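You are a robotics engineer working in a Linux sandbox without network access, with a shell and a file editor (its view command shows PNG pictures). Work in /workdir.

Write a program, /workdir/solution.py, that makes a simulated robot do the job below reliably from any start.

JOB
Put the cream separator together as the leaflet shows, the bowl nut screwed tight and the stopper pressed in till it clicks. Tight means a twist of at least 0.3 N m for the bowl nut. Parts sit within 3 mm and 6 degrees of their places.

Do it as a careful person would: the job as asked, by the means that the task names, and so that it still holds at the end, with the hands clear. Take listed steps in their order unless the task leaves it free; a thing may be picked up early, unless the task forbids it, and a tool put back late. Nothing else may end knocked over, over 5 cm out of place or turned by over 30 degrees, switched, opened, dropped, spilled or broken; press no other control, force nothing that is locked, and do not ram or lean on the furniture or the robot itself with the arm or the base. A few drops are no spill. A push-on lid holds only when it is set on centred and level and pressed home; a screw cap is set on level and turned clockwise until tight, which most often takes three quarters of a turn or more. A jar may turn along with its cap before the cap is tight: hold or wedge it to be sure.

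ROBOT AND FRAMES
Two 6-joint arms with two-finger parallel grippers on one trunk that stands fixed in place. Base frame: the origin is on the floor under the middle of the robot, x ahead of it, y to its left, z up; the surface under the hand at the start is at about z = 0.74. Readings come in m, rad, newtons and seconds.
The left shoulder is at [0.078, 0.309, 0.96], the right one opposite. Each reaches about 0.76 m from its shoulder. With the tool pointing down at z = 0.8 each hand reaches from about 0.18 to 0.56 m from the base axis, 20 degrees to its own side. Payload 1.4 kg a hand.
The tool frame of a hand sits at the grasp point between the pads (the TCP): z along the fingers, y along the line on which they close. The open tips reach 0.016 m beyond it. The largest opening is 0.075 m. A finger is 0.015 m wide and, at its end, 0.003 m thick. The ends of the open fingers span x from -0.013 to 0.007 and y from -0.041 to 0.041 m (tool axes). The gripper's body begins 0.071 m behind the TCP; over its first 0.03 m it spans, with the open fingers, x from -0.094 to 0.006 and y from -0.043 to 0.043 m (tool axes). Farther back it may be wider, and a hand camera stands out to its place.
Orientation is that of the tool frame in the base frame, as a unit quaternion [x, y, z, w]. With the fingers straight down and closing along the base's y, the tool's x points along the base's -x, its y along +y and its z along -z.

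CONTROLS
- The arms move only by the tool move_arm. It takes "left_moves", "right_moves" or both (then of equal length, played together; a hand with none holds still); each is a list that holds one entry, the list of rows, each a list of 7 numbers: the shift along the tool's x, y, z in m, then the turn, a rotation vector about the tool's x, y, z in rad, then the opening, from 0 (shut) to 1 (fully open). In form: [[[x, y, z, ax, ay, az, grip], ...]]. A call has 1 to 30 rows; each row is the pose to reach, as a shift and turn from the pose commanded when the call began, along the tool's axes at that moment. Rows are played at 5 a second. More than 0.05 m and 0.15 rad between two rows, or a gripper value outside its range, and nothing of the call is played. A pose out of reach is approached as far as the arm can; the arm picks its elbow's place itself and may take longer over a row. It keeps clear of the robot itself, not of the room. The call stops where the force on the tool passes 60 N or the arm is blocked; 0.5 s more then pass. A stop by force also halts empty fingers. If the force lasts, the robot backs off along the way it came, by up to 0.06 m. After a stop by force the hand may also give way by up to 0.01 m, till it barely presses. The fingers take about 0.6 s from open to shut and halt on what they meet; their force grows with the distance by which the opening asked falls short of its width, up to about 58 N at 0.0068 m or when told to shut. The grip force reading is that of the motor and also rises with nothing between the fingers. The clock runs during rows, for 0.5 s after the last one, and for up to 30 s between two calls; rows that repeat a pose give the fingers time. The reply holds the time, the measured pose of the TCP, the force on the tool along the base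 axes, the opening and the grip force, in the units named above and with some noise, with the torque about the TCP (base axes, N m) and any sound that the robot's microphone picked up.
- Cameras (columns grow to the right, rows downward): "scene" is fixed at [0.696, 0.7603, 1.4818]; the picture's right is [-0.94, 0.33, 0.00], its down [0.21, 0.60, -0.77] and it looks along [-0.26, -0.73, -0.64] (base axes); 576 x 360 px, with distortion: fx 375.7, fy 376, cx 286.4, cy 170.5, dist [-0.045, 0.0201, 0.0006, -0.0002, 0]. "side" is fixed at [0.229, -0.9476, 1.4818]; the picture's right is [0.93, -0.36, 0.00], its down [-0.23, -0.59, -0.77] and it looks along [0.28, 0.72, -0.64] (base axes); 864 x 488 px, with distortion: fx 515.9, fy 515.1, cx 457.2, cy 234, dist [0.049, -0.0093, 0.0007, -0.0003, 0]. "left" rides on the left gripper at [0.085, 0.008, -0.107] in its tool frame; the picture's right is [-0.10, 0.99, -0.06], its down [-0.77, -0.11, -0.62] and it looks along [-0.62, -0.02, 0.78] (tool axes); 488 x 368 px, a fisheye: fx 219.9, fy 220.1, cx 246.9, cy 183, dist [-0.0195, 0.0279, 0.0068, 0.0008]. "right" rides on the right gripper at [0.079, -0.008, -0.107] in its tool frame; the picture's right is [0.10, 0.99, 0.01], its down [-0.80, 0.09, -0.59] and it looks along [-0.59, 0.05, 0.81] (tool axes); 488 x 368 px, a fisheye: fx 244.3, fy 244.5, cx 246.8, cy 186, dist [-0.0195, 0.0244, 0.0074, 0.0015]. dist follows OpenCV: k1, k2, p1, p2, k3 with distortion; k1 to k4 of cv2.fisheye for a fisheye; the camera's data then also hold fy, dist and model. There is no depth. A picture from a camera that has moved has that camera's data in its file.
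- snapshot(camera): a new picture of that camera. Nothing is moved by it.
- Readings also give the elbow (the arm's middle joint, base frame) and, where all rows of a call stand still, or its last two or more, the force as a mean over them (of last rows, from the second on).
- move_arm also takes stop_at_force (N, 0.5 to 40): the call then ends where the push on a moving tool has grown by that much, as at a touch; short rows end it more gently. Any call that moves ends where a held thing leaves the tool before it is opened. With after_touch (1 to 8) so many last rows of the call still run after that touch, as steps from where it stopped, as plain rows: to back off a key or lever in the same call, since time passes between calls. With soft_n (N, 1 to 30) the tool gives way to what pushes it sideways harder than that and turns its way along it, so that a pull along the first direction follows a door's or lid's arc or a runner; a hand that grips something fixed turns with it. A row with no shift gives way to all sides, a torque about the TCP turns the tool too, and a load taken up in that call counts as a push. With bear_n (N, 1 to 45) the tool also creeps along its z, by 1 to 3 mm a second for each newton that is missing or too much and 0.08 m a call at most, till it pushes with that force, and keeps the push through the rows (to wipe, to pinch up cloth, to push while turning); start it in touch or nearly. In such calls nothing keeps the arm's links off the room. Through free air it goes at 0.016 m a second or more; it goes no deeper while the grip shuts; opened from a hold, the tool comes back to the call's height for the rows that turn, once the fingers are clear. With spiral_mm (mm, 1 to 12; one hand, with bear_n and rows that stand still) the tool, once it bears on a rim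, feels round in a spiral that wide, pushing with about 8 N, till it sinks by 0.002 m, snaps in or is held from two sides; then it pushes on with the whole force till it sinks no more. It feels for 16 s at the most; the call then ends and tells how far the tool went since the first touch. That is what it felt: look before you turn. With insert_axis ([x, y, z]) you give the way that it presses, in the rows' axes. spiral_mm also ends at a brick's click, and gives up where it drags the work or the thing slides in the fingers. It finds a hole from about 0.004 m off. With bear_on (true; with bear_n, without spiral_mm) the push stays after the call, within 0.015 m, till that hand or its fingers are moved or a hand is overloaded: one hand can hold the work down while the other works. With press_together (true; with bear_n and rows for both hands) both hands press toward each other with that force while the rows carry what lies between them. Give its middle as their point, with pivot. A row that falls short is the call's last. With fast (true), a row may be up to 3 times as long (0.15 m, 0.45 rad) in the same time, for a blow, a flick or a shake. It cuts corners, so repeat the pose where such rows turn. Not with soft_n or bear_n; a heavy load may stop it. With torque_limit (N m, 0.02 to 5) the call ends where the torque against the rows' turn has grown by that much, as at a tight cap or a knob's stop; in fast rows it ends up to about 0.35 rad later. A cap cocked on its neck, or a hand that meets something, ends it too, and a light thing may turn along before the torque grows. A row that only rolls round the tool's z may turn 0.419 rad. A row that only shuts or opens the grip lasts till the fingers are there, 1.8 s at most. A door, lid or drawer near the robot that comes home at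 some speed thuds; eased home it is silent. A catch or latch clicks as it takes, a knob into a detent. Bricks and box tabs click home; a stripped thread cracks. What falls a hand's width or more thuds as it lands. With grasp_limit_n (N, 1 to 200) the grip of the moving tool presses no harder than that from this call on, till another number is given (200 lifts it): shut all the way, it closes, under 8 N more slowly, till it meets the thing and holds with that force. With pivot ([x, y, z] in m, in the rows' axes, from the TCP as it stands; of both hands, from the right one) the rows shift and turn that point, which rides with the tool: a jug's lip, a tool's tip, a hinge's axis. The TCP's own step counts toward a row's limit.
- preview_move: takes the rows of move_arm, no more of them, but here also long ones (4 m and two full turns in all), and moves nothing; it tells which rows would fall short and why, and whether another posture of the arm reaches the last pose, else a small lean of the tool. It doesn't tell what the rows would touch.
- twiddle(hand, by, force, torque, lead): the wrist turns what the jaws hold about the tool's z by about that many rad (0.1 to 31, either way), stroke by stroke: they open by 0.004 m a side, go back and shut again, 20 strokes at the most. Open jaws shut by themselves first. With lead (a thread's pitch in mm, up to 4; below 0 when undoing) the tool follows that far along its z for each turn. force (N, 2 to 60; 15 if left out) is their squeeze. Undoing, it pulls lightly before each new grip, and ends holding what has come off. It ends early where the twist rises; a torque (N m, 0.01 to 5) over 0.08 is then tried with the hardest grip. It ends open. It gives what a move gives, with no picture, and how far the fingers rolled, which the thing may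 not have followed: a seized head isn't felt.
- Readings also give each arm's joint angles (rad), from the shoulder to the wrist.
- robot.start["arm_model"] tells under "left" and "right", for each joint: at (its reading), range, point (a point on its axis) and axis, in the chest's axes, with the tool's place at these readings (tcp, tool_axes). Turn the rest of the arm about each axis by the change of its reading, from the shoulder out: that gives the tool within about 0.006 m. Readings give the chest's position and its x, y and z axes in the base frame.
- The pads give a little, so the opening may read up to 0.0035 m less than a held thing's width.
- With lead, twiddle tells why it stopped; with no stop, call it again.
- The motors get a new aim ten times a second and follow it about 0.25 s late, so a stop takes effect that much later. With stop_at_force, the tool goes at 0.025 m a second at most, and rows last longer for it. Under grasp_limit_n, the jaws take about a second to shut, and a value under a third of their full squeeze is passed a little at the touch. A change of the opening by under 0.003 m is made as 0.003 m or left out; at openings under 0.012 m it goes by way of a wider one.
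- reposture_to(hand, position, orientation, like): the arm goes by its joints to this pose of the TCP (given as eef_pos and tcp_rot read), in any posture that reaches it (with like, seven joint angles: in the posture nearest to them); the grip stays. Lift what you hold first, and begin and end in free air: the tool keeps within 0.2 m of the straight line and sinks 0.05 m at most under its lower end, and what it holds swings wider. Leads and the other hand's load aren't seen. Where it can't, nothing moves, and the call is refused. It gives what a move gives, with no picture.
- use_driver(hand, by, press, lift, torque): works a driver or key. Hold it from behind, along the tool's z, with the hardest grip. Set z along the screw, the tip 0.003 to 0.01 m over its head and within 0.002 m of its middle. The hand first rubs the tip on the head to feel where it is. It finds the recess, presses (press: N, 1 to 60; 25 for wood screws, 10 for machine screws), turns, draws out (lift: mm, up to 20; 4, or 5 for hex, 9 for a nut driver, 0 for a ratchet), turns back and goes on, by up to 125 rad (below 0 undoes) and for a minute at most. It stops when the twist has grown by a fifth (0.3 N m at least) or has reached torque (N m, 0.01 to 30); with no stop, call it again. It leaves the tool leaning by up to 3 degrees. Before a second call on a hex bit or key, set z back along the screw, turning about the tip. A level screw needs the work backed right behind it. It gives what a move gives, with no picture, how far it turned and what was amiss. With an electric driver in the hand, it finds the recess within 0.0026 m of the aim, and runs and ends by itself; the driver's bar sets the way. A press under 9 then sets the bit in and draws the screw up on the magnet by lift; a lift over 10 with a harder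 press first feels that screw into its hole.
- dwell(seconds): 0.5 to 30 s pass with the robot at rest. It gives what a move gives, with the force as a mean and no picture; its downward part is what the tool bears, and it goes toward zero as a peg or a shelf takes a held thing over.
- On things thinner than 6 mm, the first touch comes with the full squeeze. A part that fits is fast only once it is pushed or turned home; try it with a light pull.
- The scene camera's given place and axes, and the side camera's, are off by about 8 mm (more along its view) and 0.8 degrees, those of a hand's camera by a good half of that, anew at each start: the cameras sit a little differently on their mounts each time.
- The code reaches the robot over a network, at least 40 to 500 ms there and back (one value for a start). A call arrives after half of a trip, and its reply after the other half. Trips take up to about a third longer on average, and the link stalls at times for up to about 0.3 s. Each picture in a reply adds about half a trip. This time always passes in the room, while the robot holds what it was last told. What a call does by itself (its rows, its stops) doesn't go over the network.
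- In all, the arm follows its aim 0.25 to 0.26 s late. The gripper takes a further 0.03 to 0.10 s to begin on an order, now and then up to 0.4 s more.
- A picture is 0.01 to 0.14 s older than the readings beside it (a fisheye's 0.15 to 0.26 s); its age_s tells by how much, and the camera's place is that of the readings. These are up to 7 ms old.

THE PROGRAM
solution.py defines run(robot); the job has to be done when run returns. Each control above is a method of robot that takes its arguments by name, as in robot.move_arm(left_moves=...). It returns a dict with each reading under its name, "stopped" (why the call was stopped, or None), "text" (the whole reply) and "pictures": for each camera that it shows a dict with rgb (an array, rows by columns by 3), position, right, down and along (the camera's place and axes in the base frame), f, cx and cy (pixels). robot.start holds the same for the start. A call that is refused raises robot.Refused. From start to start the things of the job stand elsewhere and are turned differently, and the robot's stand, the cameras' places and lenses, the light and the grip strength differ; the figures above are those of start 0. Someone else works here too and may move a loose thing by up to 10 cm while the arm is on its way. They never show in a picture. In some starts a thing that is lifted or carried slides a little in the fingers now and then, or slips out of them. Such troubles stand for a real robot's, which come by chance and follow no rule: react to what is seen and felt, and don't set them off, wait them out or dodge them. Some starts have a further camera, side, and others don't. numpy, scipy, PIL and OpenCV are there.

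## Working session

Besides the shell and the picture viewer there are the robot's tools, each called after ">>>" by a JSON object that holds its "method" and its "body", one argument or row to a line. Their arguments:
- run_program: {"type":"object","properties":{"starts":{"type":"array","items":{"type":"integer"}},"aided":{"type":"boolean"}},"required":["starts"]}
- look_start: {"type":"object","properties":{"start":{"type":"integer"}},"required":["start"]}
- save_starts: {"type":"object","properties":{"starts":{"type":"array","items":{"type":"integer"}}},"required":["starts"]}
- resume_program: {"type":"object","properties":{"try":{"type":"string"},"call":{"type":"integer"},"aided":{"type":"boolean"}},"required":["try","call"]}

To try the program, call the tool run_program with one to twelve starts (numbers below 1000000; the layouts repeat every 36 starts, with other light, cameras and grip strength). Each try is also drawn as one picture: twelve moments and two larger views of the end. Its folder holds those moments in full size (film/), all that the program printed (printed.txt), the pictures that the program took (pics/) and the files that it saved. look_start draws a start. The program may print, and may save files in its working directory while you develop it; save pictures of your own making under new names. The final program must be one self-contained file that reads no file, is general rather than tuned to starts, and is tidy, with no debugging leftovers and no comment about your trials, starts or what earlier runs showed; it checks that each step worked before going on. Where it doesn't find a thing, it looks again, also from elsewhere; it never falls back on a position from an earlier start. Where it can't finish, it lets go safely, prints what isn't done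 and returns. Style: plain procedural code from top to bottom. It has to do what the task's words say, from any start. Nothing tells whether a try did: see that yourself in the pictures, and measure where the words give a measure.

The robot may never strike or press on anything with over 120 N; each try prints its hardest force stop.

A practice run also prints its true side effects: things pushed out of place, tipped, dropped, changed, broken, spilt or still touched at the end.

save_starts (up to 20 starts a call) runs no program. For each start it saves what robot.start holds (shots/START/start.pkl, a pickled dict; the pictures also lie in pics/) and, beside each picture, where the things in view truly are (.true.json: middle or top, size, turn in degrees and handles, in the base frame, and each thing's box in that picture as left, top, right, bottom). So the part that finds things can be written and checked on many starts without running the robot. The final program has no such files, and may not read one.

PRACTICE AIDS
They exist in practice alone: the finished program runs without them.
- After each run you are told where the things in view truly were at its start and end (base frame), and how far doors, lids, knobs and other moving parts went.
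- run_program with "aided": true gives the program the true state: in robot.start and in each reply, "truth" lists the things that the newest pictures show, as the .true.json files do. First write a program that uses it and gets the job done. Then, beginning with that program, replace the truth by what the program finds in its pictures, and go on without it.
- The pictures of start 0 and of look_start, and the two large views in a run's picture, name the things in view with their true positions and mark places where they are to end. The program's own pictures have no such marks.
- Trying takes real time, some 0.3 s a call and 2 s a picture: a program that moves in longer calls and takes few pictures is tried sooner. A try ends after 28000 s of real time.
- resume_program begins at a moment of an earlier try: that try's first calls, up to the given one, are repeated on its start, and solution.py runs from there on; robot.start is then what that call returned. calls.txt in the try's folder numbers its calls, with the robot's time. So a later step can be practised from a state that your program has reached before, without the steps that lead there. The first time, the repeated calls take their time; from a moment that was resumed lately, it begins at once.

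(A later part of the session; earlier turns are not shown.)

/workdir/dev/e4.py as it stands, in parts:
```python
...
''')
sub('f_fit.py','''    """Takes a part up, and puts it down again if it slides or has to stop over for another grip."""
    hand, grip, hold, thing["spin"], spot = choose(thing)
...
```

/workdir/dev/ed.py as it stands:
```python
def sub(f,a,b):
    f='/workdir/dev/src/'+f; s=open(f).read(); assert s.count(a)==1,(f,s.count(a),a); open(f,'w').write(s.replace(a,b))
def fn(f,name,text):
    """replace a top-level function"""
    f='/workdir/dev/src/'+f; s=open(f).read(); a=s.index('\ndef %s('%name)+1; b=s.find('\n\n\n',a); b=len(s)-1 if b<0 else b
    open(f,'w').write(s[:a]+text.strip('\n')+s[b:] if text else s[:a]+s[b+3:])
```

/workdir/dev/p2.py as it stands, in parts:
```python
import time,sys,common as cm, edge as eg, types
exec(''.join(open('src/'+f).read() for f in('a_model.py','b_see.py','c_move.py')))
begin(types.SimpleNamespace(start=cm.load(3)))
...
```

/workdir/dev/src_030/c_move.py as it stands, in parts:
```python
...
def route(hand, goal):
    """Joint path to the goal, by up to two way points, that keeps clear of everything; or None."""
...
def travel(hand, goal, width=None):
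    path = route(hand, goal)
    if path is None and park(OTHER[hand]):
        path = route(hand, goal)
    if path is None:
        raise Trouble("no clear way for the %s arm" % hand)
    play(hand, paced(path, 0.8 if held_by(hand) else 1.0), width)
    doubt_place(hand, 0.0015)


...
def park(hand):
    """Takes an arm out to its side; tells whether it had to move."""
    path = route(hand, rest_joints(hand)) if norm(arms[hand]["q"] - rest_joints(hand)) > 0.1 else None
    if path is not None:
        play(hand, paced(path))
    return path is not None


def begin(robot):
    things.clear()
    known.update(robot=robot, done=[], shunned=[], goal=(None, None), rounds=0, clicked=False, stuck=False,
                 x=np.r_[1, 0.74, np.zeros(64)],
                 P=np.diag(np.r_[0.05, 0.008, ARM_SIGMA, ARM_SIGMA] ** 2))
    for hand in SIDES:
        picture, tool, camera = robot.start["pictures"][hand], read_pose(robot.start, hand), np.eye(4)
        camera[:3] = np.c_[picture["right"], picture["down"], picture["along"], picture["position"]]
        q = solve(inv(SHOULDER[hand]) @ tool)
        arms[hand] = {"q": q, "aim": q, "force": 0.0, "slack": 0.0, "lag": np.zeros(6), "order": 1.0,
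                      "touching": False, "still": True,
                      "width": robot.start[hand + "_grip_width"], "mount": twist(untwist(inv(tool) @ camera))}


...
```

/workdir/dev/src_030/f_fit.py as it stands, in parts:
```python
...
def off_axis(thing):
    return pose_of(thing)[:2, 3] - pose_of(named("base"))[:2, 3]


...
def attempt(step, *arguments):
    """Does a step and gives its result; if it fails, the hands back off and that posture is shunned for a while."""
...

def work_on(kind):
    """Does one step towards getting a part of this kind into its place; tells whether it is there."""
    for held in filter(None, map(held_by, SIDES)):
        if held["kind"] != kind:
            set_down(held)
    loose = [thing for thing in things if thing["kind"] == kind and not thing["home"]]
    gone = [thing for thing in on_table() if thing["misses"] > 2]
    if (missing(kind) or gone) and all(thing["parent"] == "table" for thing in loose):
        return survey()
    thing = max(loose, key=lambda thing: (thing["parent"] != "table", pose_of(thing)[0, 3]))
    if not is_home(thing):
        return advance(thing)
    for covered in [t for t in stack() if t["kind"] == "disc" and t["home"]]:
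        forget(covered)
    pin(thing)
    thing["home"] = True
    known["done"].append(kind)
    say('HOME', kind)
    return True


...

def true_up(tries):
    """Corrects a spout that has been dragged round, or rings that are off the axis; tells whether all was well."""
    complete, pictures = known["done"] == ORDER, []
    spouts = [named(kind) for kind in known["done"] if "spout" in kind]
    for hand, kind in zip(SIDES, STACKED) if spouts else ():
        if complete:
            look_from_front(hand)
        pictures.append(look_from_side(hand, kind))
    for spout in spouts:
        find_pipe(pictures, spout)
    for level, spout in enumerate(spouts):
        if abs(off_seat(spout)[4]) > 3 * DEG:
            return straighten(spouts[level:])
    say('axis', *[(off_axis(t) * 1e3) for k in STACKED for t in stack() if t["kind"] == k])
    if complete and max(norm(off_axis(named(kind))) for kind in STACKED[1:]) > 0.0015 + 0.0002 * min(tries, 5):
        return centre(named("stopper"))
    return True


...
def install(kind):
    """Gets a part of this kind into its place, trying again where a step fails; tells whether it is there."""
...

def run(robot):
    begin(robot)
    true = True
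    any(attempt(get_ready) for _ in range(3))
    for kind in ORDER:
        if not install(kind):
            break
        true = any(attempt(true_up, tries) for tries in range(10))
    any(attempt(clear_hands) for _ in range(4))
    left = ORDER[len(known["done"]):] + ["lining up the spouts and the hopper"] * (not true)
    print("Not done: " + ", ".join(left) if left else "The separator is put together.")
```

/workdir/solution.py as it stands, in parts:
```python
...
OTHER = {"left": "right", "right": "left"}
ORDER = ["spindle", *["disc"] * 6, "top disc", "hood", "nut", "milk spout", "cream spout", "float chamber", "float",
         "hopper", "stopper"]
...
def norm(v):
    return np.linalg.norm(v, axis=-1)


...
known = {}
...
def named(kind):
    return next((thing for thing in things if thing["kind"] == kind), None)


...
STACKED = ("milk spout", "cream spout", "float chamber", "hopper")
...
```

```bash
cd /workdir/dev; cat src/b_see.py; cat ed.py; cat s.sh; cat mv.py hs.py
```

```text
# ---------------------------------------------------------------- seeing

BLURS = (4.0, 2.0, 1.0)
SHARP = 0.1


def project(picture, points):
    """Pixels of points given in the camera's frame."""
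    off = norm(points[..., :2]) + 1e-12
    angle = np.minimum(np.arctan2(off, points[..., 2]), 1.5)
    bent = angle * np.polyval([*picture["dist"][3::-1], 1], angle * angle) / off
    return points[..., :2] * bent[..., None] * [picture["f"], picture["fy"]] + [picture["cx"], picture["cy"]]


def in_view(picture, pixels):
    rows, columns = picture["rgb"].shape[:2]
    inside = norm(pixels - [picture["cx"], picture["cy"]]) < 0.47 * columns
    return inside & (pixels[..., 1] > 3) & (pixels[..., 1] < rows - 4)


def sample(image, pixels, how=cv2.INTER_LINEAR):
    return cv2.remap(image, pixels.astype(np.float32), None, how, borderMode=cv2.BORDER_REPLICATE)


def edge_field(image):
    """Strength of the edges times the cosine and sine of twice and four times their direction."""
    gx, gy = cv2.Sobel(image, -1, 1, 0) / 8, cv2.Sobel(image, -1, 0, 1) / 8
    xx, xy, yy = (gx * gx).mean(2), (gx * gy).mean(2), (gy * gy).mean(2)
    power = xx + yy + 1e-6
    c, s = (xx - yy) / power, 2 * xy / power
    return np.dstack([c, s, c * c - s * s, 2 * c * s]) * (power / (power + 9))[..., None]


def edge_weights(normals):
    angle = np.arctan2(normals[..., 1], normals[..., 0])
    return np.stack([np.cos(2 * angle), np.sin(2 * angle), np.cos(4 * angle), np.sin(4 * angle)], -1) / 2


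def prepare(picture, hand):
    image = cv2.GaussianBlur(np.sqrt(picture["rgb"].astype(np.float32) + 12) * 22, (0, 0), 0.6)
    field = edge_field(image)
    edges = {blur: np.uint8(cv2.GaussianBlur(field, (0, 0), blur) * 127 + 127.5) for blur in (*BLURS, SHARP)}
    return dict(picture, hand=hand, image=image, edges=edges, arms={name: dict(arm) for name, arm in arms.items()})


def edges_at(picture, blur, pixels):
    return sample(picture["edges"][blur], pixels) / np.float32(127) - 1


def behind(body, points, eye):
    """Which of the points a solid or block hides from the eye, all in its own frame."""
    ray = eye - points
    if "planes" in body:
        depth = points @ body["planes"][:, :3].T + body["planes"][:, 3] - 0.0012
        rate = ray @ body["planes"][:, :3].T + 1e-12
        enter = np.where(rate < 0, -depth / rate, 0).max(1)
        leave = np.where(rate > 0, -depth / rate, 1).min(1)
        return (np.maximum(enter, 0) < leave) & (enter < 0.9)
    hidden = np.zeros(len(points), bool)
    radius, height = body["profile"].max(0)
    near = norm(np.cross(unit(ray), eye - [0, 0, height / 2])) < np.hypot(radius, height / 2)
    if near.any():
        points, length, ray = points[near], norm(ray[near])[:, None], unit(ray[near])
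        r, z = body["profile"][:-1].T
        dr, dz = np.diff(body["profile"], axis=0).T
        dz = np.where(abs(dz) < 1e-6, 1e-6, dz)
        e, f = r + dr / dz * (points[:, 2:] - z), dr / dz * ray[:, 2:]
        a = (ray[:, :2] ** 2).sum(1)[:, None] - f * f + 1e-15
        b = (points[:, :2] * ray[:, :2]).sum(1)[:, None] - e * f
        root = b * b - a * ((points[:, :2] ** 2).sum(1)[:, None] - e * e)
        along = (np.sqrt(np.maximum(root, 0)) * [[[1]], [[-1]]] - b) / a
        share = (points[:, 2:] + along * ray[:, 2:] - z) / dz
        hidden[near] = ((root > 0) & (along > 0.0004) & (along < length) & (abs(share - 0.5) <= 0.5)).any((0, 2))
    return hidden


def concealed(points, eye, screens):
    hidden = np.zeros(len(points), bool)
    for body, place in screens:
        local = apply(inv(place), np.vstack([points, eye]))
        hidden |= behind(body, local[:-1], local[-1])
    return hidden


def outline(kind, eye, step):
    """Points on a shape's edges and contours as seen from the eye, and their directions, in its own frame."""
    form, points, tangents, probes = SHAPES[kind], [], [], []
    for body in form["solids"]:
        x, y, z = apply(inv(body["place"]), eye[None])[0]
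        rows = []
        for (r0, z0), (r1, z1) in zip(body["profile"], body["profile"][1:]):
            if r0 > 0:
                count = int(np.clip(2 * np.pi * r0 / step, 10, 80))
                rows += [(r0, z0, k * 2 * np.pi / count, 0, 0, 1) for k in range(count)]
            if z1 - z0 > 0.002:
                grazing = (r0 + (r1 - r0) / (z1 - z0) * (z - z0)) / (np.hypot(x, y) + 1e-9)
                count = int(np.clip(np.hypot(r1 - r0, z1 - z0) / step * 0.8, 1, 20)) * (abs(grazing) < 0.98)
                for share, side in itertools.product((np.arange(count) + 0.5) / max(count, 1), (1, -1)):
                    rows.append((r0 + share * (r1 - r0), z0 + share * (z1 - z0),
                                 np.arctan2(y, x) + side * np.arccos(grazing), r1 - r0, z1 - z0, 0))
        r, z, angle, dr, dz, round_ = np.array(rows).T
        c, s, out = np.cos(angle), np.sin(angle), 1.01 - 0.01 * round_
        points.append(apply(body["place"], np.c_[r * c, r * s, z]))
        probes.append(apply(body["place"], np.c_[r * c * out, r * s * out, z]))
        tangents.append(np.c_[dr * c - round_ * s, dr * s + round_ * c, dz] @ body["place"][:3, :3].T)
    for start, end in form["lines"]:
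        count = int(np.clip(norm(end - start) / step, 2, 30))
        points.append(start + np.outer((np.arange(count) + 0.5) / count, end - start))
        probes.append(points[-1])
        tangents.append(np.tile(end - start, (count, 1)))
    shown = ~concealed(np.vstack(probes), eye, [(body, body["place"]) for body in form["solids"]])
    return np.vstack(points)[shown], unit(np.vstack(tangents))[shown]


def screens_for(thing):
    """Everything that may hide a thing from a camera."""
    if thing["kind"] == "fingers":
        return []
    return bodies(t for t in things if t is not thing) + arm_blocks("left") + arm_blocks("right") + TRUNK


def visible_outline(picture, kind, camera, pose, screens):
    eye = (inv(pose) @ camera)[:3, 3]
    points, tangents = outline(kind, eye, 2.5 * norm(eye) / picture["f"])
    pixels = project(picture, apply(inv(camera) @ pose, points))
    shown = in_view(picture, pixels)
    if shown.any():
        shown[shown] = ~concealed(apply(pose, points[shown]), camera[:3, 3], screens)
    apart = np.unique(pixels[shown] // 1.5 @ [1, 1j], return_index=True)[1]
    return points[shown][apart], tangents[shown][apart], shown.mean()


def trace(picture, relative, points, tangents):
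    """Pixels and normals of outline points, and how the pixels move with the thing's pose and size."""
    moved = np.stack([points, points + 1e-5 * tangents, *(points + 1e-5 * axis for axis in np.eye(3))])
    pixels = project(picture, apply(relative, moved))
    rates = (pixels[1:] - pixels[0]).transpose(1, 2, 0) / 1e-5
    normals = unit(rates[:, ::-1, 0] * [-1, 1])
    shift = rates[..., 1:]
    return pixels[0], normals, np.dstack([shift, np.cross(points[:, None], shift), shift @ points[..., None]])


def nearest_edges(picture, pixels, normals, reach):
    """Distance in pixels along each normal to the likeliest edge, and a weight for its strength."""
    steps = np.arange(-np.ceil(2 * reach) - 1, np.ceil(2 * reach) + 1.1, 0.5)
    across = pixels[:, None] + steps[:, None] * normals[:, None]
    along = (normals[:, ::-1] * [1, -1])[:, None]
    colour = sum(sample(picture["image"], across + k * along, cv2.INTER_CUBIC) for k in (-1, 0, 1)) / 3
    slope = np.sqrt(((colour[:, 2:] - colour[:, :-2]) ** 2).mean(2))
    before, here, after = slope[:, :-2], slope[:, 1:-1], slope[:, 2:]
    strength = np.where((here >= before) & (here > after) & (here > 2), here / (here + 5), 0)
    best = np.arange(len(pixels)), (strength * np.exp(-0.5 * (steps[2:-2] / reach) ** 2)).argmax(1)
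    offset = steps[2:-2] + 0.25 * (before - after) / np.minimum(before - 2 * here + after, -1e-6)
    return np.where(strength[best] > 0, offset[best], 0), strength[best]


def guesses(picture, pixels, normals, rates, doubt):
    """A few changes of pose, within the doubt, that bring an outline onto edges; searched from coarse to fine."""
    rng = np.random.default_rng(0)
    some = rng.permutation(len(pixels))[:160]
    pixels, weights, rates = pixels[some], edge_weights(normals[some]).astype(np.float32), rates[some]
    across = np.einsum("ni,nij->nj", normals[some], rates)
    metric, tight = across.T @ across / len(some), np.linalg.inv(doubt)
    extent = np.sqrt(np.trace(metric @ doubt))
    kept, spread = np.zeros((1, 7)), 2 * doubt
    for blur in [b for b in BLURS if b < 0.6 * extent or b == 1.0]:
        count = 12000 if blur == 4.0 and extent > 10 else 1500
        tries = kept[rng.integers(len(kept), size=count)] + rng.normal(size=(count, 7)) @ np.linalg.cholesky(spread).T
        tries[:len(kept)] = kept
        found = edges_at(picture, blur, pixels + (tries @ rates.reshape(-1, 7).T).reshape(count, -1, 2))
        score = found.reshape(count, -1) @ weights.ravel() * np.exp(-0.01 * ((tries @ tight) * tries).sum(1))
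        kept, enough = [], 0.75 * score.max()
        while len(kept) < (3 if blur == 1.0 else 8) and (not kept or score.max() > abs(enough)):
            kept.append(tries[score.argmax()])
            score[(((tries - kept[-1]) @ metric) * (tries - kept[-1])).sum(1) < 1.5 * blur ** 2] = -np.inf
        kept, spread = np.array(kept), np.linalg.inv(tight + 3 * metric / blur ** 2)
    return kept


def fit_outline(picture, relative, points, tangents, change, doubt, reaches):
    """Draws an outline onto the nearest edges. Gives the change of pose, its information and the match."""
    tight = np.linalg.inv(doubt)
    for reach in reaches:
        pixels, normals, rates = trace(picture, scaled(relative @ twist(change[:6]), 1 + change[6]), points, tangents)
        offset, strength = nearest_edges(picture, pixels, normals, reach)
        across, step = np.einsum("ni,nij->nj", normals, rates), np.zeros(7)
        for _ in range(3):
            miss = offset - across @ step
            weight = strength / (1 + (miss / (0.45 * reach)) ** 2) * min(1.5, 200 / len(points))
            information = across.T @ (across * weight[:, None])
            step = np.linalg.solve(information + tight, across.T @ (weight * offset) - tight @ change)
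        change = change + step
    aligned = (edges_at(picture, SHARP, pixels[None])[0] * edge_weights(normals)).sum(1)
    return change, information, np.mean(np.maximum(aligned, 0) * (strength > 0) * np.exp(-miss ** 2))


def measure(picture, thing):
    """Looks for a thing near its expected place in a picture; None if too little of it is in view."""
    hand, x = picture["hand"], known["x"]
    camera, pose, screens = camera_pose(hand), scaled(pose_of(thing), size_of(thing)), screens_for(thing)
    points, tangents, share = visible_outline(picture, thing["kind"], camera, pose, screens)
    if len(points) < 15 or share < 0.15:
        return None
    varied = np.vstack([x, x + 1e-6 * np.eye(len(x))])
    seen, sizes = inv(camera_pose(hand, varied)) @ pose_of(thing, varied), size_of(thing, varied)
    slope = np.c_[untwist(inv(seen[0]) @ seen[1:]), sizes[1:] / sizes[0] - 1].T / 1e-6
    slope[:3] /= sizes[0]
    flaw = np.r_[np.full(3, 0.0001 + 0.0008 * norm(seen[0, :3, 3])), np.full(3, 0.004), 0.003]
    doubt = slope @ known["P"] @ slope.T + np.diag(flaw ** 2)
    relative, tight = inv(camera) @ pose, np.linalg.inv(doubt)
    fits = [fit_outline(picture, relative, points, tangents, guess, doubt, (2.0, 1.3, 1.0))
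            for guess in guesses(picture, *trace(picture, relative, points, tangents), doubt)]
    change = max(fits, key=lambda fit: fit[2] * np.exp(-0.01 * fit[0] @ tight @ fit[0]))[0]
    points, tangents, share = visible_outline(picture, thing["kind"], camera, pose @ twist(change[:6]), screens)
    if len(points) < 15:
        return None
    change, information, match = fit_outline(picture, relative, points, tangents, change, doubt, (1.3, 1.0, 1.0))
    return {"change": change, "information": information, "match": match, "share": share, "count": len(points),
            "surprise": change @ tight @ change, "slope": slope, "tight": tight}


def believe(seen):
    gain = known["P"] @ seen["slope"].T @ seen["tight"]
    learnt = np.linalg.inv(seen["tight"]) - np.linalg.inv(seen["tight"] + seen["information"])
    known["x"] = known["x"] + gain @ seen["change"]
    known["P"] = known["P"] - gain @ learnt @ gain.T
    known["P"] = (known["P"] + known["P"].T) / 2


def convincing(seen):
    return seen is not None and seen["match"] > 0.2 and seen["surprise"] < 30
def sub(f,a,b):
    f='/workdir/dev/src/'+f; s=open(f).read(); assert s.count(a)==1,(f,s.count(a),a); open(f,'w').write(s.replace(a,b))
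def fn(f,name,text):
    """replace a top-level function"""
    f='/workdir/dev/src/'+f; s=open(f).read(); a=s.index('\ndef %s('%name)+1; b=s.find('\n\n\n',a); b=len(s)-1 if b<0 else b
    open(f,'w').write(s[:a]+text.strip('\n')+s[b:] if text else s[:a]+s[b+3:])
for d in ../runs/$1_start*; do echo "== $d home $(grep -c HOME $d/out.txt) wiggles $(grep -c WIGGLE $d/out.txt) $(tail -1 $d/out.txt | cut -c1-16)"; grep "TROUBLE\|LOST\|INSPECTED\|COCKED\|Error\|twists\|heard\|BESIDE\|ASIDE\|SLID\|RESPIN" $d/out.txt | cut -c1-150 | head -${2:-12}; grep -v "^Trying" $d/printed.txt | tail -2; done
# mv.py run: things that moved without being held
import common as cm,sys,glob,numpy as np
for d in sorted(glob.glob('../runs/%03d_start*'%int(sys.argv[1]))):
    s=d.split('start')[1]; L=cm.log(sys.argv[1],s); last={}; o=[]; clock=0
    for i,e in enumerate(L):
        clock=e[2].get('clock',clock)
        if e[0] not in('snapshot','start'): continue
        for t in e[2].get('truth',[]):
            c=np.array(t['centre']); n=t['name']
            if 'cone' in n: continue
            if n in last and last[n] is not None:
                if abs(c[2]-last[n][1][2])>.004: last[n]=None; continue
                if np.linalg.norm(c-last[n][1])>.008: o.append('%s calls %d-%d t=%.0f by %.0f'%(n,last[n][0],i,clock,np.linalg.norm(c-last[n][1])*1e3))
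            if last.get(n,1) is not None: last[n]=(i,c)
    print(s,o)
import glob,re,sys,numpy as np
for run in map(int,sys.argv[1:]):
  for d in sorted(glob.glob('../runs/%03d_start*'%run)):
    try: out=open(d+'/out.txt').read().split('\n')
    except Exception: continue
    o=[]; kind=''; prev=0
    for l in out:
        if ' choose ' in l: kind=l.split()[2]; prev=0
        m=re.match(r'(\d+)  hold (\S+) \[(.*?)\]',l)
        if m:
            v=np.array(m[3].split(),float); w=v-prev; prev=v
            if np.linalg.norm(w[:3])>5.5 or np.linalg.norm(w[3:])>110: o.append('%s@%s %.0fmm %.0fdeg'%(kind,m[1],np.linalg.norm(w[:3]),np.linalg.norm(w[3:])*.0573))
        if 'LOST' in l or 'SLID' in l or 'slipped' in l: o.append(l[:40])
    print(d[8:],o)
```

```bash
cd /workdir/dev; python - <<'E'
from ed import *
sub('c_move.py','''    if path is None and park(OTHER[hand]):
        path = route(hand, goal)
''','''    for arm in (OTHER[hand], hand):
        if path is None and park(arm):
            path = route(hand, goal)
''')
sub('c_move.py','''rounds=0, clicked=False, stuck=False,
                 x=np.r_[1, 0.74, np.zeros(64)],
                 P=np.diag''','''rounds=0, centrings=0, clicked=False, stuck=False,
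                 x=np.r_[1, 0.74, np.zeros(64)], P=np.diag''')
sub('f_fit.py','def true_up(tries):','def true_up():')
sub('f_fit.py','''    if complete and max(norm(off_axis(named(kind))) for kind in STACKED[1:]) > 0.0015 + 0.0002 * min(tries, 5):
        return centre''','''    allowed = 0.0017 + 0.0003 * min(known["centrings"], 3)
    if complete and max(norm(off_axis(named(kind))) for kind in STACKED[1:]) > allowed:
        known["centrings"] += 1
        return centre''')
sub('f_fit.py','''def work_on(kind):''','''def insist(step, times):
    """Attempts a step until it reports success; tells whether it did."""
    for _ in range(times):
        if attempt(step):
            return True
    return False


def work_on(kind):''')
fn('f_fit.py','run','''
def run(robot):
    begin(robot)
    insist(get_ready, 3)
    lined_up = True
    for kind in ORDER:
        if not install(kind):
            break
        lined_up = insist(true_up, 10)
    insist(clear_hands, 4)
    undone = ORDER[len(known["done"]):]
    if not lined_up:
        undone.append("lining up the spouts and the hopper")
    print("Not done: " + ", ".join(undone) if undone else "The separator is put together.")
''')
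E
bash final.sh; python -m pyflakes /workdir/solution.py 2>&1 | head; python - <<'E'
import ast,re
s=open('/workdir/solution.py').read(); t=ast.parse(s)
names=[n.name for n in t.body if isinstance(n,ast.FunctionDef)]+[x.id for n in t.body if isinstance(n,ast.Assign) for x in ast.walk(n.targets[0]) if isinstance(x,ast.Name)]
print([n for n in names if len(re.findall(r'\b%s\b'%n,s))<2])
import builtins
defined=set(names)|set(dir(builtins))|{'np','cv2','itertools','ConvexHull','Rotation','Trouble'}
for f in t.body:
    if isinstance(f,ast.FunctionDef):
        loc={x.id for x in ast.walk(f) if isinstance(x,ast.Name) and isinstance(x.ctx,ast.Store)}|{x.arg for x in ast.walk(f) if isinstance(x,ast.arg)}
        used={x.id for x in ast.walk(f) if isinstance(x,ast.Name) and isinstance(x.ctx,ast.Load)}
        if used-loc-defined: print(f.name,'undefined',used-loc-defined)
        if loc-used-{'_'}: print(f.name,'unused',loc-used-{'_'})
        sh=loc&set(names)&{x.func.id for x in ast.walk(f) if isinstance(x,ast.Call) and isinstance(x.func,ast.Name)}
        if sh: print(f.name,'shadow',sh)
E
tail -c 300 /workdir/solution.py; ls ../runs | sed 's/.*start//' | awk '{print $1%36}' | sort -n | uniq -c | awk '{printf "%s:%s ",$2,$1}'; echo; ls ../runs | grep -E '^0(2[5-9]|30)' | sed 's/.*start//' | awk '{print $1%36}' | sort -n | uniq | tr '\n' ' '; df -h /workdir | tail -1
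```

```text
2150 /workdir/solution.py
python3.13: No module named pyflakes
['run']
attempt undefined {'trouble'}
:
            break
        lined_up = insist(true_up, 10)
    insist(clear_hands, 4)
    undone = ORDER[len(known["done"]):]
    if not lined_up:
        undone.append("lining up the spouts and the hopper")
    print("Not done: " + ", ".join(undone) if undone else "The separator is put together.")
0:6 1:5 2:3 3:17 4:13 5:8 6:1 7:2 8:3 9:2 10:1 11:2 12:1 13:1 14:1 15:1 16:1 17:1 18:2 19:2 20:2 21:1 22:3 23:1 24:3 25:2 26:1 27:1 28:2 29:5 30:2 31:2 32:2 33:2 34:2 35:2 
0 1 2 3 4 5 12 13 14 15 16 17 18 19 20 21 22 23 24 25 26 27 28 29 30 31 32 33 34 35 /dev/vda        252G  7.0G   75G   9% /
```

>>> {"method": "run_program", "body": {
  "starts": [222,223,224,225,226,227,228,229]
}}

```text
start 222: the program ran to its end; ended at 1229 s after 792 calls; force stops 0; side effects: none; picture: runs/033_start222/film.png
truly, at the start (base frame, m): bowl spindle middle [0.373, -0.017, 0.778], turned -67.0 degrees; cone disc middle [0.385, 0.361, 0.779], turned -93.0 degrees; cone disc middle [0.381, 0.283, 0.779], turned -93.0 degrees; cone disc middle [0.378, 0.206, 0.779], turned -93.0 degrees; cone disc middle [0.374, 0.128, 0.779], turned -93.0 degrees; cone disc middle [0.466, 0.358, 0.779], turned -93.0 degrees; cone disc middle [0.463, 0.28, 0.779], turned -93.0 degrees; brass top disc middle [0.459, 0.202, 0.785], turned -93.0 degrees; bowl hood middle [0.367, -0.248, 0.771], turned -97.0 degrees; white milk spout middle [0.353, -0.352, 0.768], turned 134.0 degrees; yellow cream spout middle [0.618, 0.402, 0.76], turned 148.0 degrees; float chamber middle [0.63, 0.151, 0.768], turned -131.0 degrees; blue float middle [0.446, -0.13, 0.757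], turned 54.0 degrees; milk hopper middle [0.544, -0.293, 0.785], turned -101.0 degrees; bowl nut middle [0.671, -0.101, 0.751], turned 140.0 degrees; black stopper middle [0.456, 0.124, 0.809], turned -93.0 degrees
truly, at the end (base frame, m): bowl spindle middle [0.528, -0.038, 0.874], turned -101.0 degrees; cone disc middle [0.528, -0.037, 0.86], turned 164.0 degrees; cone disc middle [0.528, -0.037, 0.863], turned 172.0 degrees; cone disc middle [0.528, -0.037, 0.866], turned -72.0 degrees; cone disc middle [0.527, -0.037, 0.869], turned -146.0 degrees; cone disc middle [0.528, -0.037, 0.855], turned -102.0 degrees; cone disc middle [0.528, -0.037, 0.858], turned -76.0 degrees; brass top disc middle [0.527, -0.037, 0.878], turned -120.0 degrees; bowl hood middle [0.527, -0.037, 0.871], turned -148.0 degrees; white milk spout middle [0.517, -0.003, 0.864], turned 110.0 degrees; yellow cream spout middle [0.514, -0.069, 0.89], turned -115.0 degrees; float chamber middle [0.529, -0.037, 0.921], turned -143.0 degrees; blue float middle [0.53, -0.036, 0.929], turned 60.0 degrees; milk hopper middle [0.527, -0.037, 0.977], turned -75.0 degrees; bowl nut middle [0.528, -0.038, 0.903], turned 158.0 degrees; black stopper middle [0.527, -0.037, 0.986], turned -105.0 degrees
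A step failed: the right arm was stopped in row 10 (right hand): the arm was blocked.
The separator is put together.

start 223: the program ran to its end; ended at 1443 s after 738 calls; force stops 0; side effects: none; picture: runs/033_start223/film.png
truly, at the start (base frame, m): bowl spindle middle [0.336, -0.308, 0.773], turned 178.0 degrees; cone disc middle [0.326, 0.29, 0.773], turned -93.0 degrees; cone disc middle [0.322, 0.214, 0.773], turned -93.0 degrees; cone disc middle [0.317, 0.139, 0.773], turned -93.0 degrees; cone disc middle [0.313, 0.063, 0.773], turned -93.0 degrees; cone disc middle [0.406, 0.285, 0.773], turned -93.0 degrees; cone disc middle [0.401, 0.209, 0.773], turned -93.0 degrees; brass top disc middle [0.397, 0.134, 0.779], turned -93.0 degrees; bowl hood middle [0.35, -0.074, 0.766], turned -25.0 degrees; white milk spout middle [0.537, 0.236, 0.763], turned -95.0 degrees; yellow cream spout middle [0.364, -0.489, 0.755], turned 99.0 degrees; float chamber middle [0.523, 0.081, 0.762], turned -161.0 degrees; blue float middle [0.541, -0.215, 0.752], turned 35.0 degrees; milk hopper middle [0.596, -0.463, 0.779], turned 15.0 degrees; bowl nut middle [0.332, -0.216, 0.746], turned -23.0 degrees; black stopper middle [0.392, 0.058, 0.802], turned -93.0 degrees
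truly, at the end (base frame, m): bowl spindle middle [0.463, -0.108, 0.866], turned -102.0 degrees; cone disc middle [0.462, -0.107, 0.853], turned 128.0 degrees; cone disc middle [0.462, -0.108, 0.855], turned 142.0 degrees; cone disc middle [0.462, -0.108, 0.858], turned 165.0 degrees; cone disc middle [0.462, -0.108, 0.847], turned 166.0 degrees; cone disc middle [0.463, -0.108, 0.85], turned 166.0 degrees; bowl hood middle [0.463, -0.107, 0.863], turned -67.0 degrees; white milk spout middle [0.452, -0.075, 0.856], turned 107.0 degrees; yellow cream spout middle [0.449, -0.14, 0.881], turned -113.0 degrees; float chamber middle [0.463, -0.108, 0.912], turned -171.0 degrees; blue float middle [0.463, -0.108, 0.919], turned -6.0 degrees; milk hopper middle [0.462, -0.108, 0.966], turned 52.0 degrees; bowl nut middle [0.463, -0.108, 0.894], turned 125.0 degrees; black stopper middle [0.462, -0.108, 0.975], turned -112.0 degrees
The separator is put together.

start 224: the program ran to its end; ended at 1788 s after 1039 calls; force stops 0; side effects: none; picture: runs/033_start224/film.png
truly, at the start (base frame, m): bowl spindle middle [0.464, -0.166, 0.782], turned 153.0 degrees; cone disc middle [0.463, 0.363, 0.782], turned -96.0 degrees; cone disc middle [0.455, 0.288, 0.782], turned -96.0 degrees; cone disc middle [0.447, 0.213, 0.782], turned -96.0 degrees; cone disc middle [0.439, 0.139, 0.782], turned -96.0 degrees; cone disc middle [0.542, 0.354, 0.782], turned -96.0 degrees; cone disc middle [0.534, 0.28, 0.782], turned -96.0 degrees; brass top disc middle [0.525, 0.205, 0.788], turned -96.0 degrees; bowl hood middle [0.443, -0.04, 0.775], turned -50.0 degrees; white milk spout middle [0.43, -0.344, 0.772], turned 27.0 degrees; yellow cream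 spout middle [0.662, 0.292, 0.764], turned -47.0 degrees; float chamber middle [0.684, 0.121, 0.771], turned -24.0 degrees; blue float middle [0.68, -0.224, 0.761], turned -115.0 degrees; milk hopper middle [0.667, -0.395, 0.788], turned 164.0 degrees; bowl nut middle [0.396, -0.251, 0.755], turned 44.0 degrees; black stopper middle [0.517, 0.13, 0.811], turned -96.0 degrees
truly, at the end (base frame, m): bowl spindle middle [0.58, -0.04, 0.874], turned 165.0 degrees; cone disc middle [0.58, -0.039, 0.861], turned 167.0 degrees; cone disc middle [0.58, -0.039, 0.864], turned 167.0 degrees; cone disc middle [0.58, -0.039, 0.867], turned -81.0 degrees; cone disc middle [0.58, -0.039, 0.869], turned -126.0 degrees; cone disc middle [0.58, -0.04, 0.855], turned -98.0 degrees; cone disc middle [0.58, -0.04, 0.858], turned -113.0 degrees; brass top disc middle [0.58, -0.039, 0.878], turned -126.0 degrees; bowl hood middle [0.581, -0.04, 0.871], turned -163.0 degrees; white milk spout middle [0.573, -0.007, 0.864], turned 104.0 degrees; yellow cream spout middle [0.566, -0.072, 0.89], turned -116.0 degrees; float chamber middle [0.58, -0.041, 0.92], turned -10.0 degrees; blue float middle [0.581, -0.04, 0.927], turned -101.0 degrees; milk hopper middle [0.58, -0.041, 0.974], turned -153.0 degrees; bowl nut middle [0.58, -0.04, 0.902], turned 51.0 degrees; black stopper middle [0.58, -0.041, 0.982], turned -107.0 degrees
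A step failed: the right arm was stopped in row 4 (right hand): the held thing left the tool.
A step failed: the milk spout is not where it was.
The separator is put together.

start 225: the program ran to its end; ended at 1270 s after 738 calls; force stops 0; side effects: none; picture: runs/033_start225/film.png
truly, at the start (base frame, m): bowl spindle middle [0.424, -0.213, 0.771], turned -140.0 degrees; cone disc middle [0.333, 0.333, 0.771], turned -84.0 degrees; cone disc middle [0.342, 0.255, 0.771], turned -84.0 degrees; cone disc middle [0.351, 0.178, 0.771], turned -84.0 degrees; cone disc middle [0.36, 0.101, 0.771], turned -84.0 degrees; cone disc middle [0.415, 0.342, 0.771], turned -84.0 degrees; cone disc middle [0.423, 0.265, 0.771], turned -84.0 degrees; brass top disc middle [0.432, 0.187, 0.777], turned -84.0 degrees; bowl hood middle [0.692, -0.097, 0.763], turned 30.0 degrees; white milk spout middle [0.422, -0.412, 0.761], turned -132.0 degrees; yellow cream spout middle [0.574, 0.388, 0.752], turned 2.0 degrees; float chamber middle [0.613, 0.188, 0.76], turned -1.0 degrees; blue float middle [0.507, 0.191, 0.749], turned -145.0 degrees; milk hopper middle [0.63, -0.319, 0.777], turned -135.0 degrees; bowl nut middle [0.394, -0.142, 0.743], turned -99.0 degrees; black stopper middle [0.441, 0.11, 0.801], turned -84.0 degrees
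truly, at the end (base frame, m): bowl spindle middle [0.537, -0.039, 0.866], turned 178.0 degrees; cone disc middle [0.537, -0.039, 0.861], turned -57.0 degrees; cone disc middle [0.537, -0.039, 0.859], turned 164.0 degrees; cone disc middle [0.538, -0.039, 0.856], turned 176.0 degrees; cone disc middle [0.538, -0.039, 0.853], turned -176.0 degrees; cone disc middle [0.538, -0.039, 0.85], turned 178.0 degrees; cone disc middle [0.537, -0.038, 0.847], turned -87.0 degrees; brass top disc middle [0.537, -0.039, 0.871], turned -93.0 degrees; bowl hood middle [0.538, -0.039, 0.863], turned 2.0 degrees; white milk spout middle [0.522, -0.006, 0.856], turned 116.0 degrees; yellow cream spout middle [0.53, -0.074, 0.882], turned -103.0 degrees; float chamber middle [0.537, -0.038, 0.913], turned -19.0 degrees; blue float middle [0.537, -0.039, 0.921], turned -138.0 degrees; milk hopper middle [0.537, -0.039, 0.969], turned -106.0 degrees; bowl nut middle [0.537, -0.039, 0.895], turned 129.0 degrees; black stopper middle [0.537, -0.039, 0.978], turned -123.0 degrees
The separator is put together.

start 226: the program ran to its end; ended at 1248 s after 711 calls; force stops 0; side effects: none; picture: runs/033_start226/film.png
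truly, at the start (base frame, m): bowl spindle middle [0.329, -0.153, 0.776], turned 50.0 degrees; cone disc middle [0.312, 0.288, 0.776], turned -92.0 degrees; cone disc middle [0.31, 0.202, 0.776], turned -92.0 degrees; cone disc middle [0.307, 0.116, 0.776], turned -92.0 degrees; cone disc middle [0.305, 0.03, 0.776], turned -92.0 degrees; cone disc middle [0.402, 0.285, 0.776], turned -92.0 degrees; cone disc middle [0.4, 0.199, 0.776], turned -92.0 degrees; brass top disc middle [0.398, 0.113, 0.783], turned -92.0 degrees; bowl hood middle [0.577, -0.214, 0.768], turned -1.0 degrees; white milk spout middle [0.575, 0.248, 0.765], turned -62.0 degrees; yellow cream spout middle [0.315, -0.506, 0.755], turned 120.0 degrees; float chamber middle [0.536, 0.043, 0.764], turned 10.0 degrees; blue float middle [0.711, -0.256, 0.752], turned 72.0 degrees; milk hopper middle [0.522, -0.482, 0.783], turned -101.0 degrees; bowl nut middle [0.446, -0.346, 0.746], turned 30.0 degrees; black stopper middle [0.395, 0.027, 0.809], turned -92.0 degrees
truly, at the end (base frame, m): bowl spindle middle [0.466, -0.121, 0.881], turned 80.0 degrees; cone disc middle [0.467, -0.121, 0.866], turned -48.0 degrees; cone disc middle [0.467, -0.121, 0.87], turned -33.0 degrees; cone disc middle [0.467, -0.12, 0.873], turned -133.0 degrees; cone disc middle [0.466, -0.12, 0.876], turned -153.0 degrees; cone disc middle [0.467, -0.12, 0.86], turned -78.0 degrees; cone disc middle [0.467, -0.12, 0.863], turned -48.0 degrees; brass top disc middle [0.466, -0.12, 0.886], turned -71.0 degrees; bowl hood middle [0.466, -0.12, 0.878], turned 12.0 degrees; white milk spout middle [0.455, -0.084, 0.87], turned 107.0 degrees; yellow cream spout middle [0.452, -0.157, 0.899], turned -112.0 degrees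; float chamber middle [0.468, -0.12, 0.934], turned 6.0 degrees; blue float middle [0.467, -0.12, 0.942], turned 93.0 degrees; milk hopper middle [0.467, -0.119, 0.995], turned -59.0 degrees; bowl nut middle [0.466, -0.121, 0.913], turned 93.0 degrees; black stopper middle [0.467, -0.119, 1.005], turned -40.0 degrees
The separator is put together.

start 227: the program ran to its end; ended at 1262 s after 755 calls; force stops 0; side effects: none; picture: runs/033_start227/film.png
truly, at the start (base frame, m): bowl spindle middle [0.363, -0.117, 0.769], turned 89.0 degrees; cone disc middle [0.254, 0.399, 0.77], turned -84.0 degrees; cone disc middle [0.262, 0.322, 0.77], turned -84.0 degrees; cone disc middle [0.269, 0.246, 0.77], turned -84.0 degrees; cone disc middle [0.277, 0.17, 0.77], turned -84.0 degrees; cone disc middle [0.334, 0.407, 0.77], turned -84.0 degrees; cone disc middle [0.342, 0.33, 0.77], turned -84.0 degrees; brass top disc middle [0.349, 0.254, 0.776], turned -84.0 degrees; bowl hood middle [0.241, 0.041, 0.762], turned -16.0 degrees; white milk spout middle [0.346, -0.297, 0.76], turned 165.0 degrees; yellow cream spout middle [0.517, 0.467, 0.751], turned 69.0 degrees; float chamber middle [0.497, 0.243, 0.759], turned -119.0 degrees; blue float middle [0.598, 0.032, 0.748], turned -25.0 degrees; milk hopper middle [0.548, -0.368, 0.775], turned -145.0 degrees; bowl nut middle [0.333, 0.006, 0.742], turned 68.0 degrees; black stopper middle [0.357, 0.178, 0.799], turned -84.0 degrees
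truly, at the end (base frame, m): bowl spindle middle [0.453, 0.027, 0.863], turned 88.0 degrees; cone disc middle [0.453, 0.026, 0.859], turned 103.0 degrees; cone disc middle [0.453, 0.026, 0.856], turned 162.0 degrees; cone disc middle [0.453, 0.026, 0.853], turned -123.0 degrees; cone disc middle [0.453, 0.026, 0.847], turned -146.0 degrees; cone disc middle [0.453, 0.026, 0.844], turned -96.0 degrees; brass top disc middle [0.453, 0.027, 0.868], turned -80.0 degrees; bowl hood middle [0.452, 0.027, 0.86], turned -1.0 degrees; white milk spout middle [0.438, 0.059, 0.853], turned 116.0 degrees; yellow cream spout middle [0.444, -0.007, 0.879], turned -104.0 degrees; float chamber middle [0.452, 0.027, 0.91], turned -164.0 degrees; milk hopper middle [0.453, 0.027, 0.965], turned -103.0 degrees; bowl nut middle [0.453, 0.027, 0.892], turned 37.0 degrees; black stopper middle [0.453, 0.027, 0.973], turned -49.0 degrees
The separator is put together.

start 228: the program ran to its end; ended at 1338 s after 731 calls; force stops 0; side effects: none; picture: runs/033_start228/film.png
truly, at the start (base frame, m): bowl spindle middle [0.565, -0.152, 0.772], turned 90.0 degrees; cone disc middle [0.211, 0.242, 0.773], turned -84.0 degrees; cone disc middle [0.22, 0.166, 0.773], turned -84.0 degrees; cone disc middle [0.229, 0.091, 0.773], turned -84.0 degrees; cone disc middle [0.237, 0.016, 0.773], turned -84.0 degrees; cone disc middle [0.291, 0.251, 0.773], turned -84.0 degrees; cone disc middle [0.299, 0.175, 0.773], turned -84.0 degrees; brass top disc middle [0.308, 0.1, 0.779], turned -84.0 degrees; bowl hood middle [0.285, -0.052, 0.765], turned -101.0 degrees; white milk spout middle [0.466, 0.274, 0.763], turned -95.0 degrees; yellow cream spout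 middle [0.278, -0.514, 0.754], turned 75.0 degrees; float chamber middle [0.473, 0.048, 0.762], turned -81.0 degrees; blue float middle [0.272, -0.243, 0.752], turned -32.0 degrees; milk hopper middle [0.504, -0.513, 0.779], turned 149.0 degrees; bowl nut middle [0.392, -0.286, 0.746], turned -71.0 degrees; black stopper middle [0.316, 0.025, 0.802], turned -84.0 degrees
truly, at the end (base frame, m): bowl spindle middle [0.414, -0.127, 0.865], turned 89.0 degrees; cone disc middle [0.414, -0.127, 0.861], turned 157.0 degrees; cone disc middle [0.415, -0.127, 0.858], turned -124.0 degrees; cone disc middle [0.415, -0.127, 0.855], turned -36.0 degrees; cone disc middle [0.415, -0.127, 0.852], turned -156.0 degrees; cone disc middle [0.415, -0.126, 0.85], turned 145.0 degrees; cone disc middle [0.415, -0.126, 0.847], turned 168.0 degrees; brass top disc middle [0.415, -0.126, 0.87], turned -125.0 degrees; bowl hood middle [0.414, -0.127, 0.863], turned -129.0 degrees; white milk spout middle [0.398, -0.098, 0.856], turned 118.0 degrees; yellow cream spout middle [0.406, -0.161, 0.882], turned -104.0 degrees; float chamber middle [0.414, -0.126, 0.912], turned -98.0 degrees; blue float middle [0.414, -0.126, 0.919], turned -123.0 degrees; milk hopper middle [0.415, -0.128, 0.966], turned -167.0 degrees; bowl nut middle [0.414, -0.127, 0.894], turned 116.0 degrees; black stopper middle [0.415, -0.128, 0.975], turned -115.0 degrees
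The separator is put together.

start 229: the program ran to its end; ended at 1457 s after 789 calls; force stops 0; side effects: none; picture: runs/033_start229/film.png
truly, at the start (base frame, m): bowl spindle middle [0.437, -0.272, 0.768], turned -90.0 degrees; cone disc middle [0.339, 0.295, 0.768], turned -94.0 degrees; cone disc middle [0.333, 0.212, 0.768], turned -94.0 degrees; cone disc middle [0.327, 0.13, 0.768], turned -94.0 degrees; cone disc middle [0.321, 0.047, 0.768], turned -94.0 degrees; cone disc middle [0.426, 0.289, 0.768], turned -94.0 degrees; cone disc middle [0.42, 0.206, 0.768], turned -94.0 degrees; brass top disc middle [0.414, 0.123, 0.775], turned -94.0 degrees; bowl hood middle [0.339, -0.196, 0.76], turned 15.0 degrees; white milk spout middle [0.574, 0.248, 0.757], turned -133.0 degrees; yellow cream spout middle [0.321, -0.496, 0.748], turned 98.0 degrees; float chamber middle [0.574, 0.062, 0.756], turned -67.0 degrees; blue float middle [0.52, -0.285, 0.745], turned 95.0 degrees; milk hopper middle [0.515, -0.498, 0.774], turned 96.0 degrees; bowl nut middle [0.634, -0.075, 0.739], turned -79.0 degrees; black stopper middle [0.408, 0.041, 0.8], turned -94.0 degrees
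truly, at the end (base frame, m): bowl spindle middle [0.474, -0.115, 0.869], turned -12.0 degrees; cone disc middle [0.473, -0.115, 0.855], turned -57.0 degrees; cone disc middle [0.473, -0.115, 0.858], turned 158.0 degrees; cone disc middle [0.474, -0.115, 0.861], turned -125.0 degrees; cone disc middle [0.474, -0.115, 0.864], turned -162.0 degrees; cone disc middle [0.474, -0.114, 0.849], turned -92.0 degrees; cone disc middle [0.474, -0.115, 0.852], turned -38.0 degrees; brass top disc middle [0.474, -0.115, 0.874], turned -147.0 degrees; bowl hood middle [0.474, -0.114, 0.866], turned 15.0 degrees; white milk spout middle [0.461, -0.081, 0.859], turned 109.0 degrees; yellow cream spout middle [0.458, -0.15, 0.887], turned -114.0 degrees; float chamber middle [0.474, -0.116, 0.92], turned -74.0 degrees; blue float middle [0.474, -0.115, 0.928], turned 113.0 degrees; milk hopper middle [0.474, -0.114, 0.979], turned 152.0 degrees; bowl nut middle [0.474, -0.115, 0.9], turned -116.0 degrees; black stopper middle [0.474, -0.114, 0.989], turned -46.0 degrees
A step failed: the right arm was stopped in row 7 (right hand): the held thing left the tool.
The separator is put together.
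```

View /workdir/runs/033_start224/film.png

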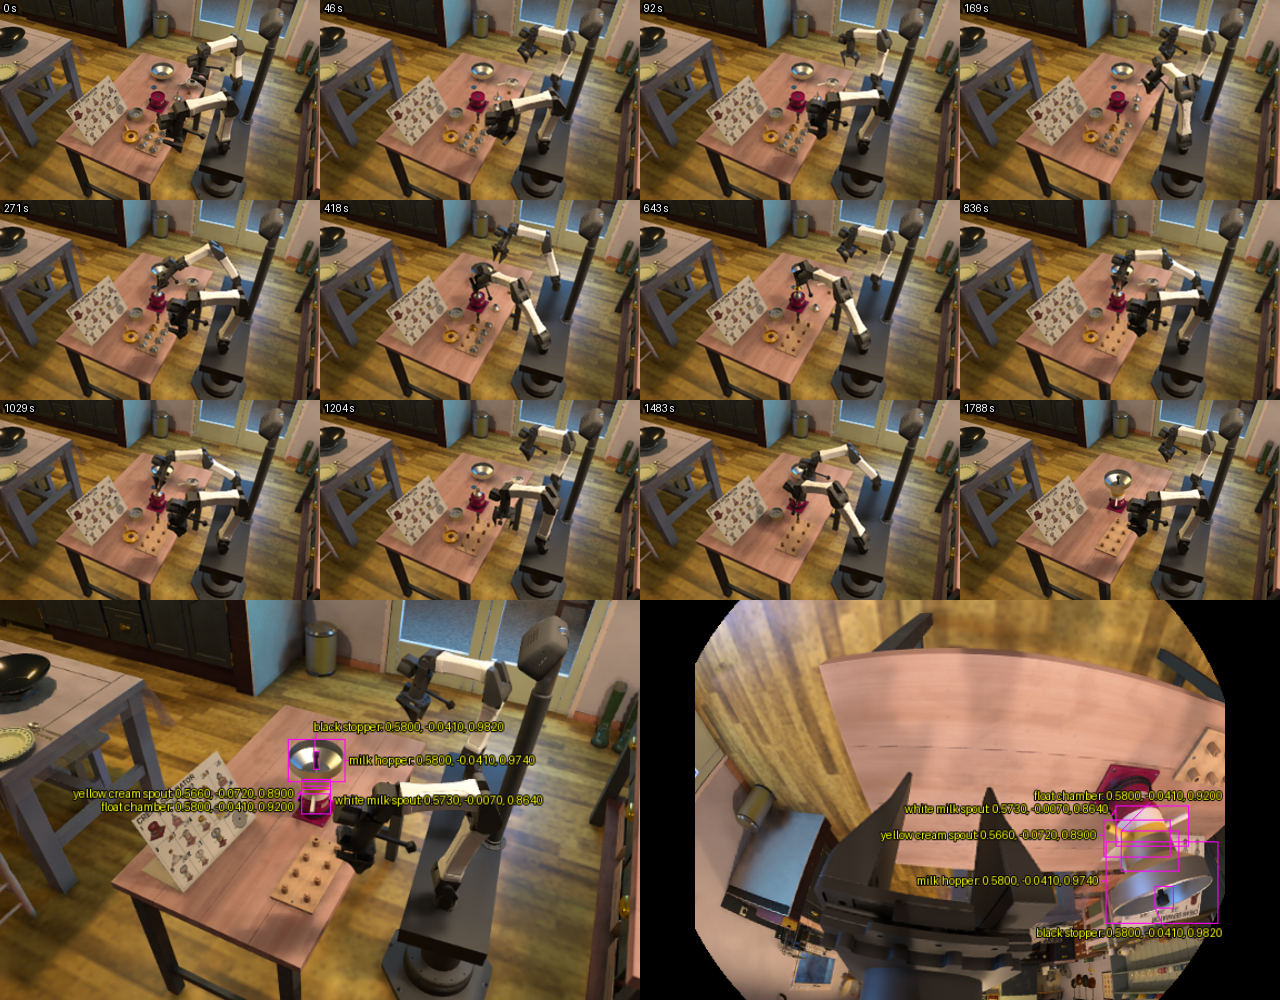

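```bash
cd /workdir/runs; cp ../solution.py ../dev/final_033.py; ls 033_start224 033_start224/film; ls 033_start224/pics | wc -l; ls 033_start224/pics | sed -n '20,26p'; cat 033_start224/pics/$(ls 033_start224/pics | grep json | sed -n '20p') | head -c 900; echo; grep -v "move_arm$\|snapshot$\|dwell$" 033_start22[249]/calls.txt | head
```

```text
033_start224:
calls.txt
film
film.png
pics
printed.txt
solution.py

033_start224/film:
00_0s.png
01_46s.png
02_92s.png
03_169s.png
04_271s.png
05_418s.png
06_643s.png
07_836s.png
08_1029s.png
09_1204s.png
10_1483s.png
11_1788s.png
472
024_left.png
028_left.json
028_left.png
031_left.json
031_left.png
035_left.json
035_left.png
{"position": [0.4135, -0.1503, 1.0727], "right": [-0.4458, 0.8866, -0.1234], "down": [0.324, 0.2884, 0.901], "along": [0.8344, 0.3616, -0.4159], "f": 230.9, "cx": 236.5, "cy": 180.2, "fy": 231.1, "dist": [-0.0158, 0.0236, 0.0033, 0.0022], "model": "fisheye", "age_s": 0.184}
```

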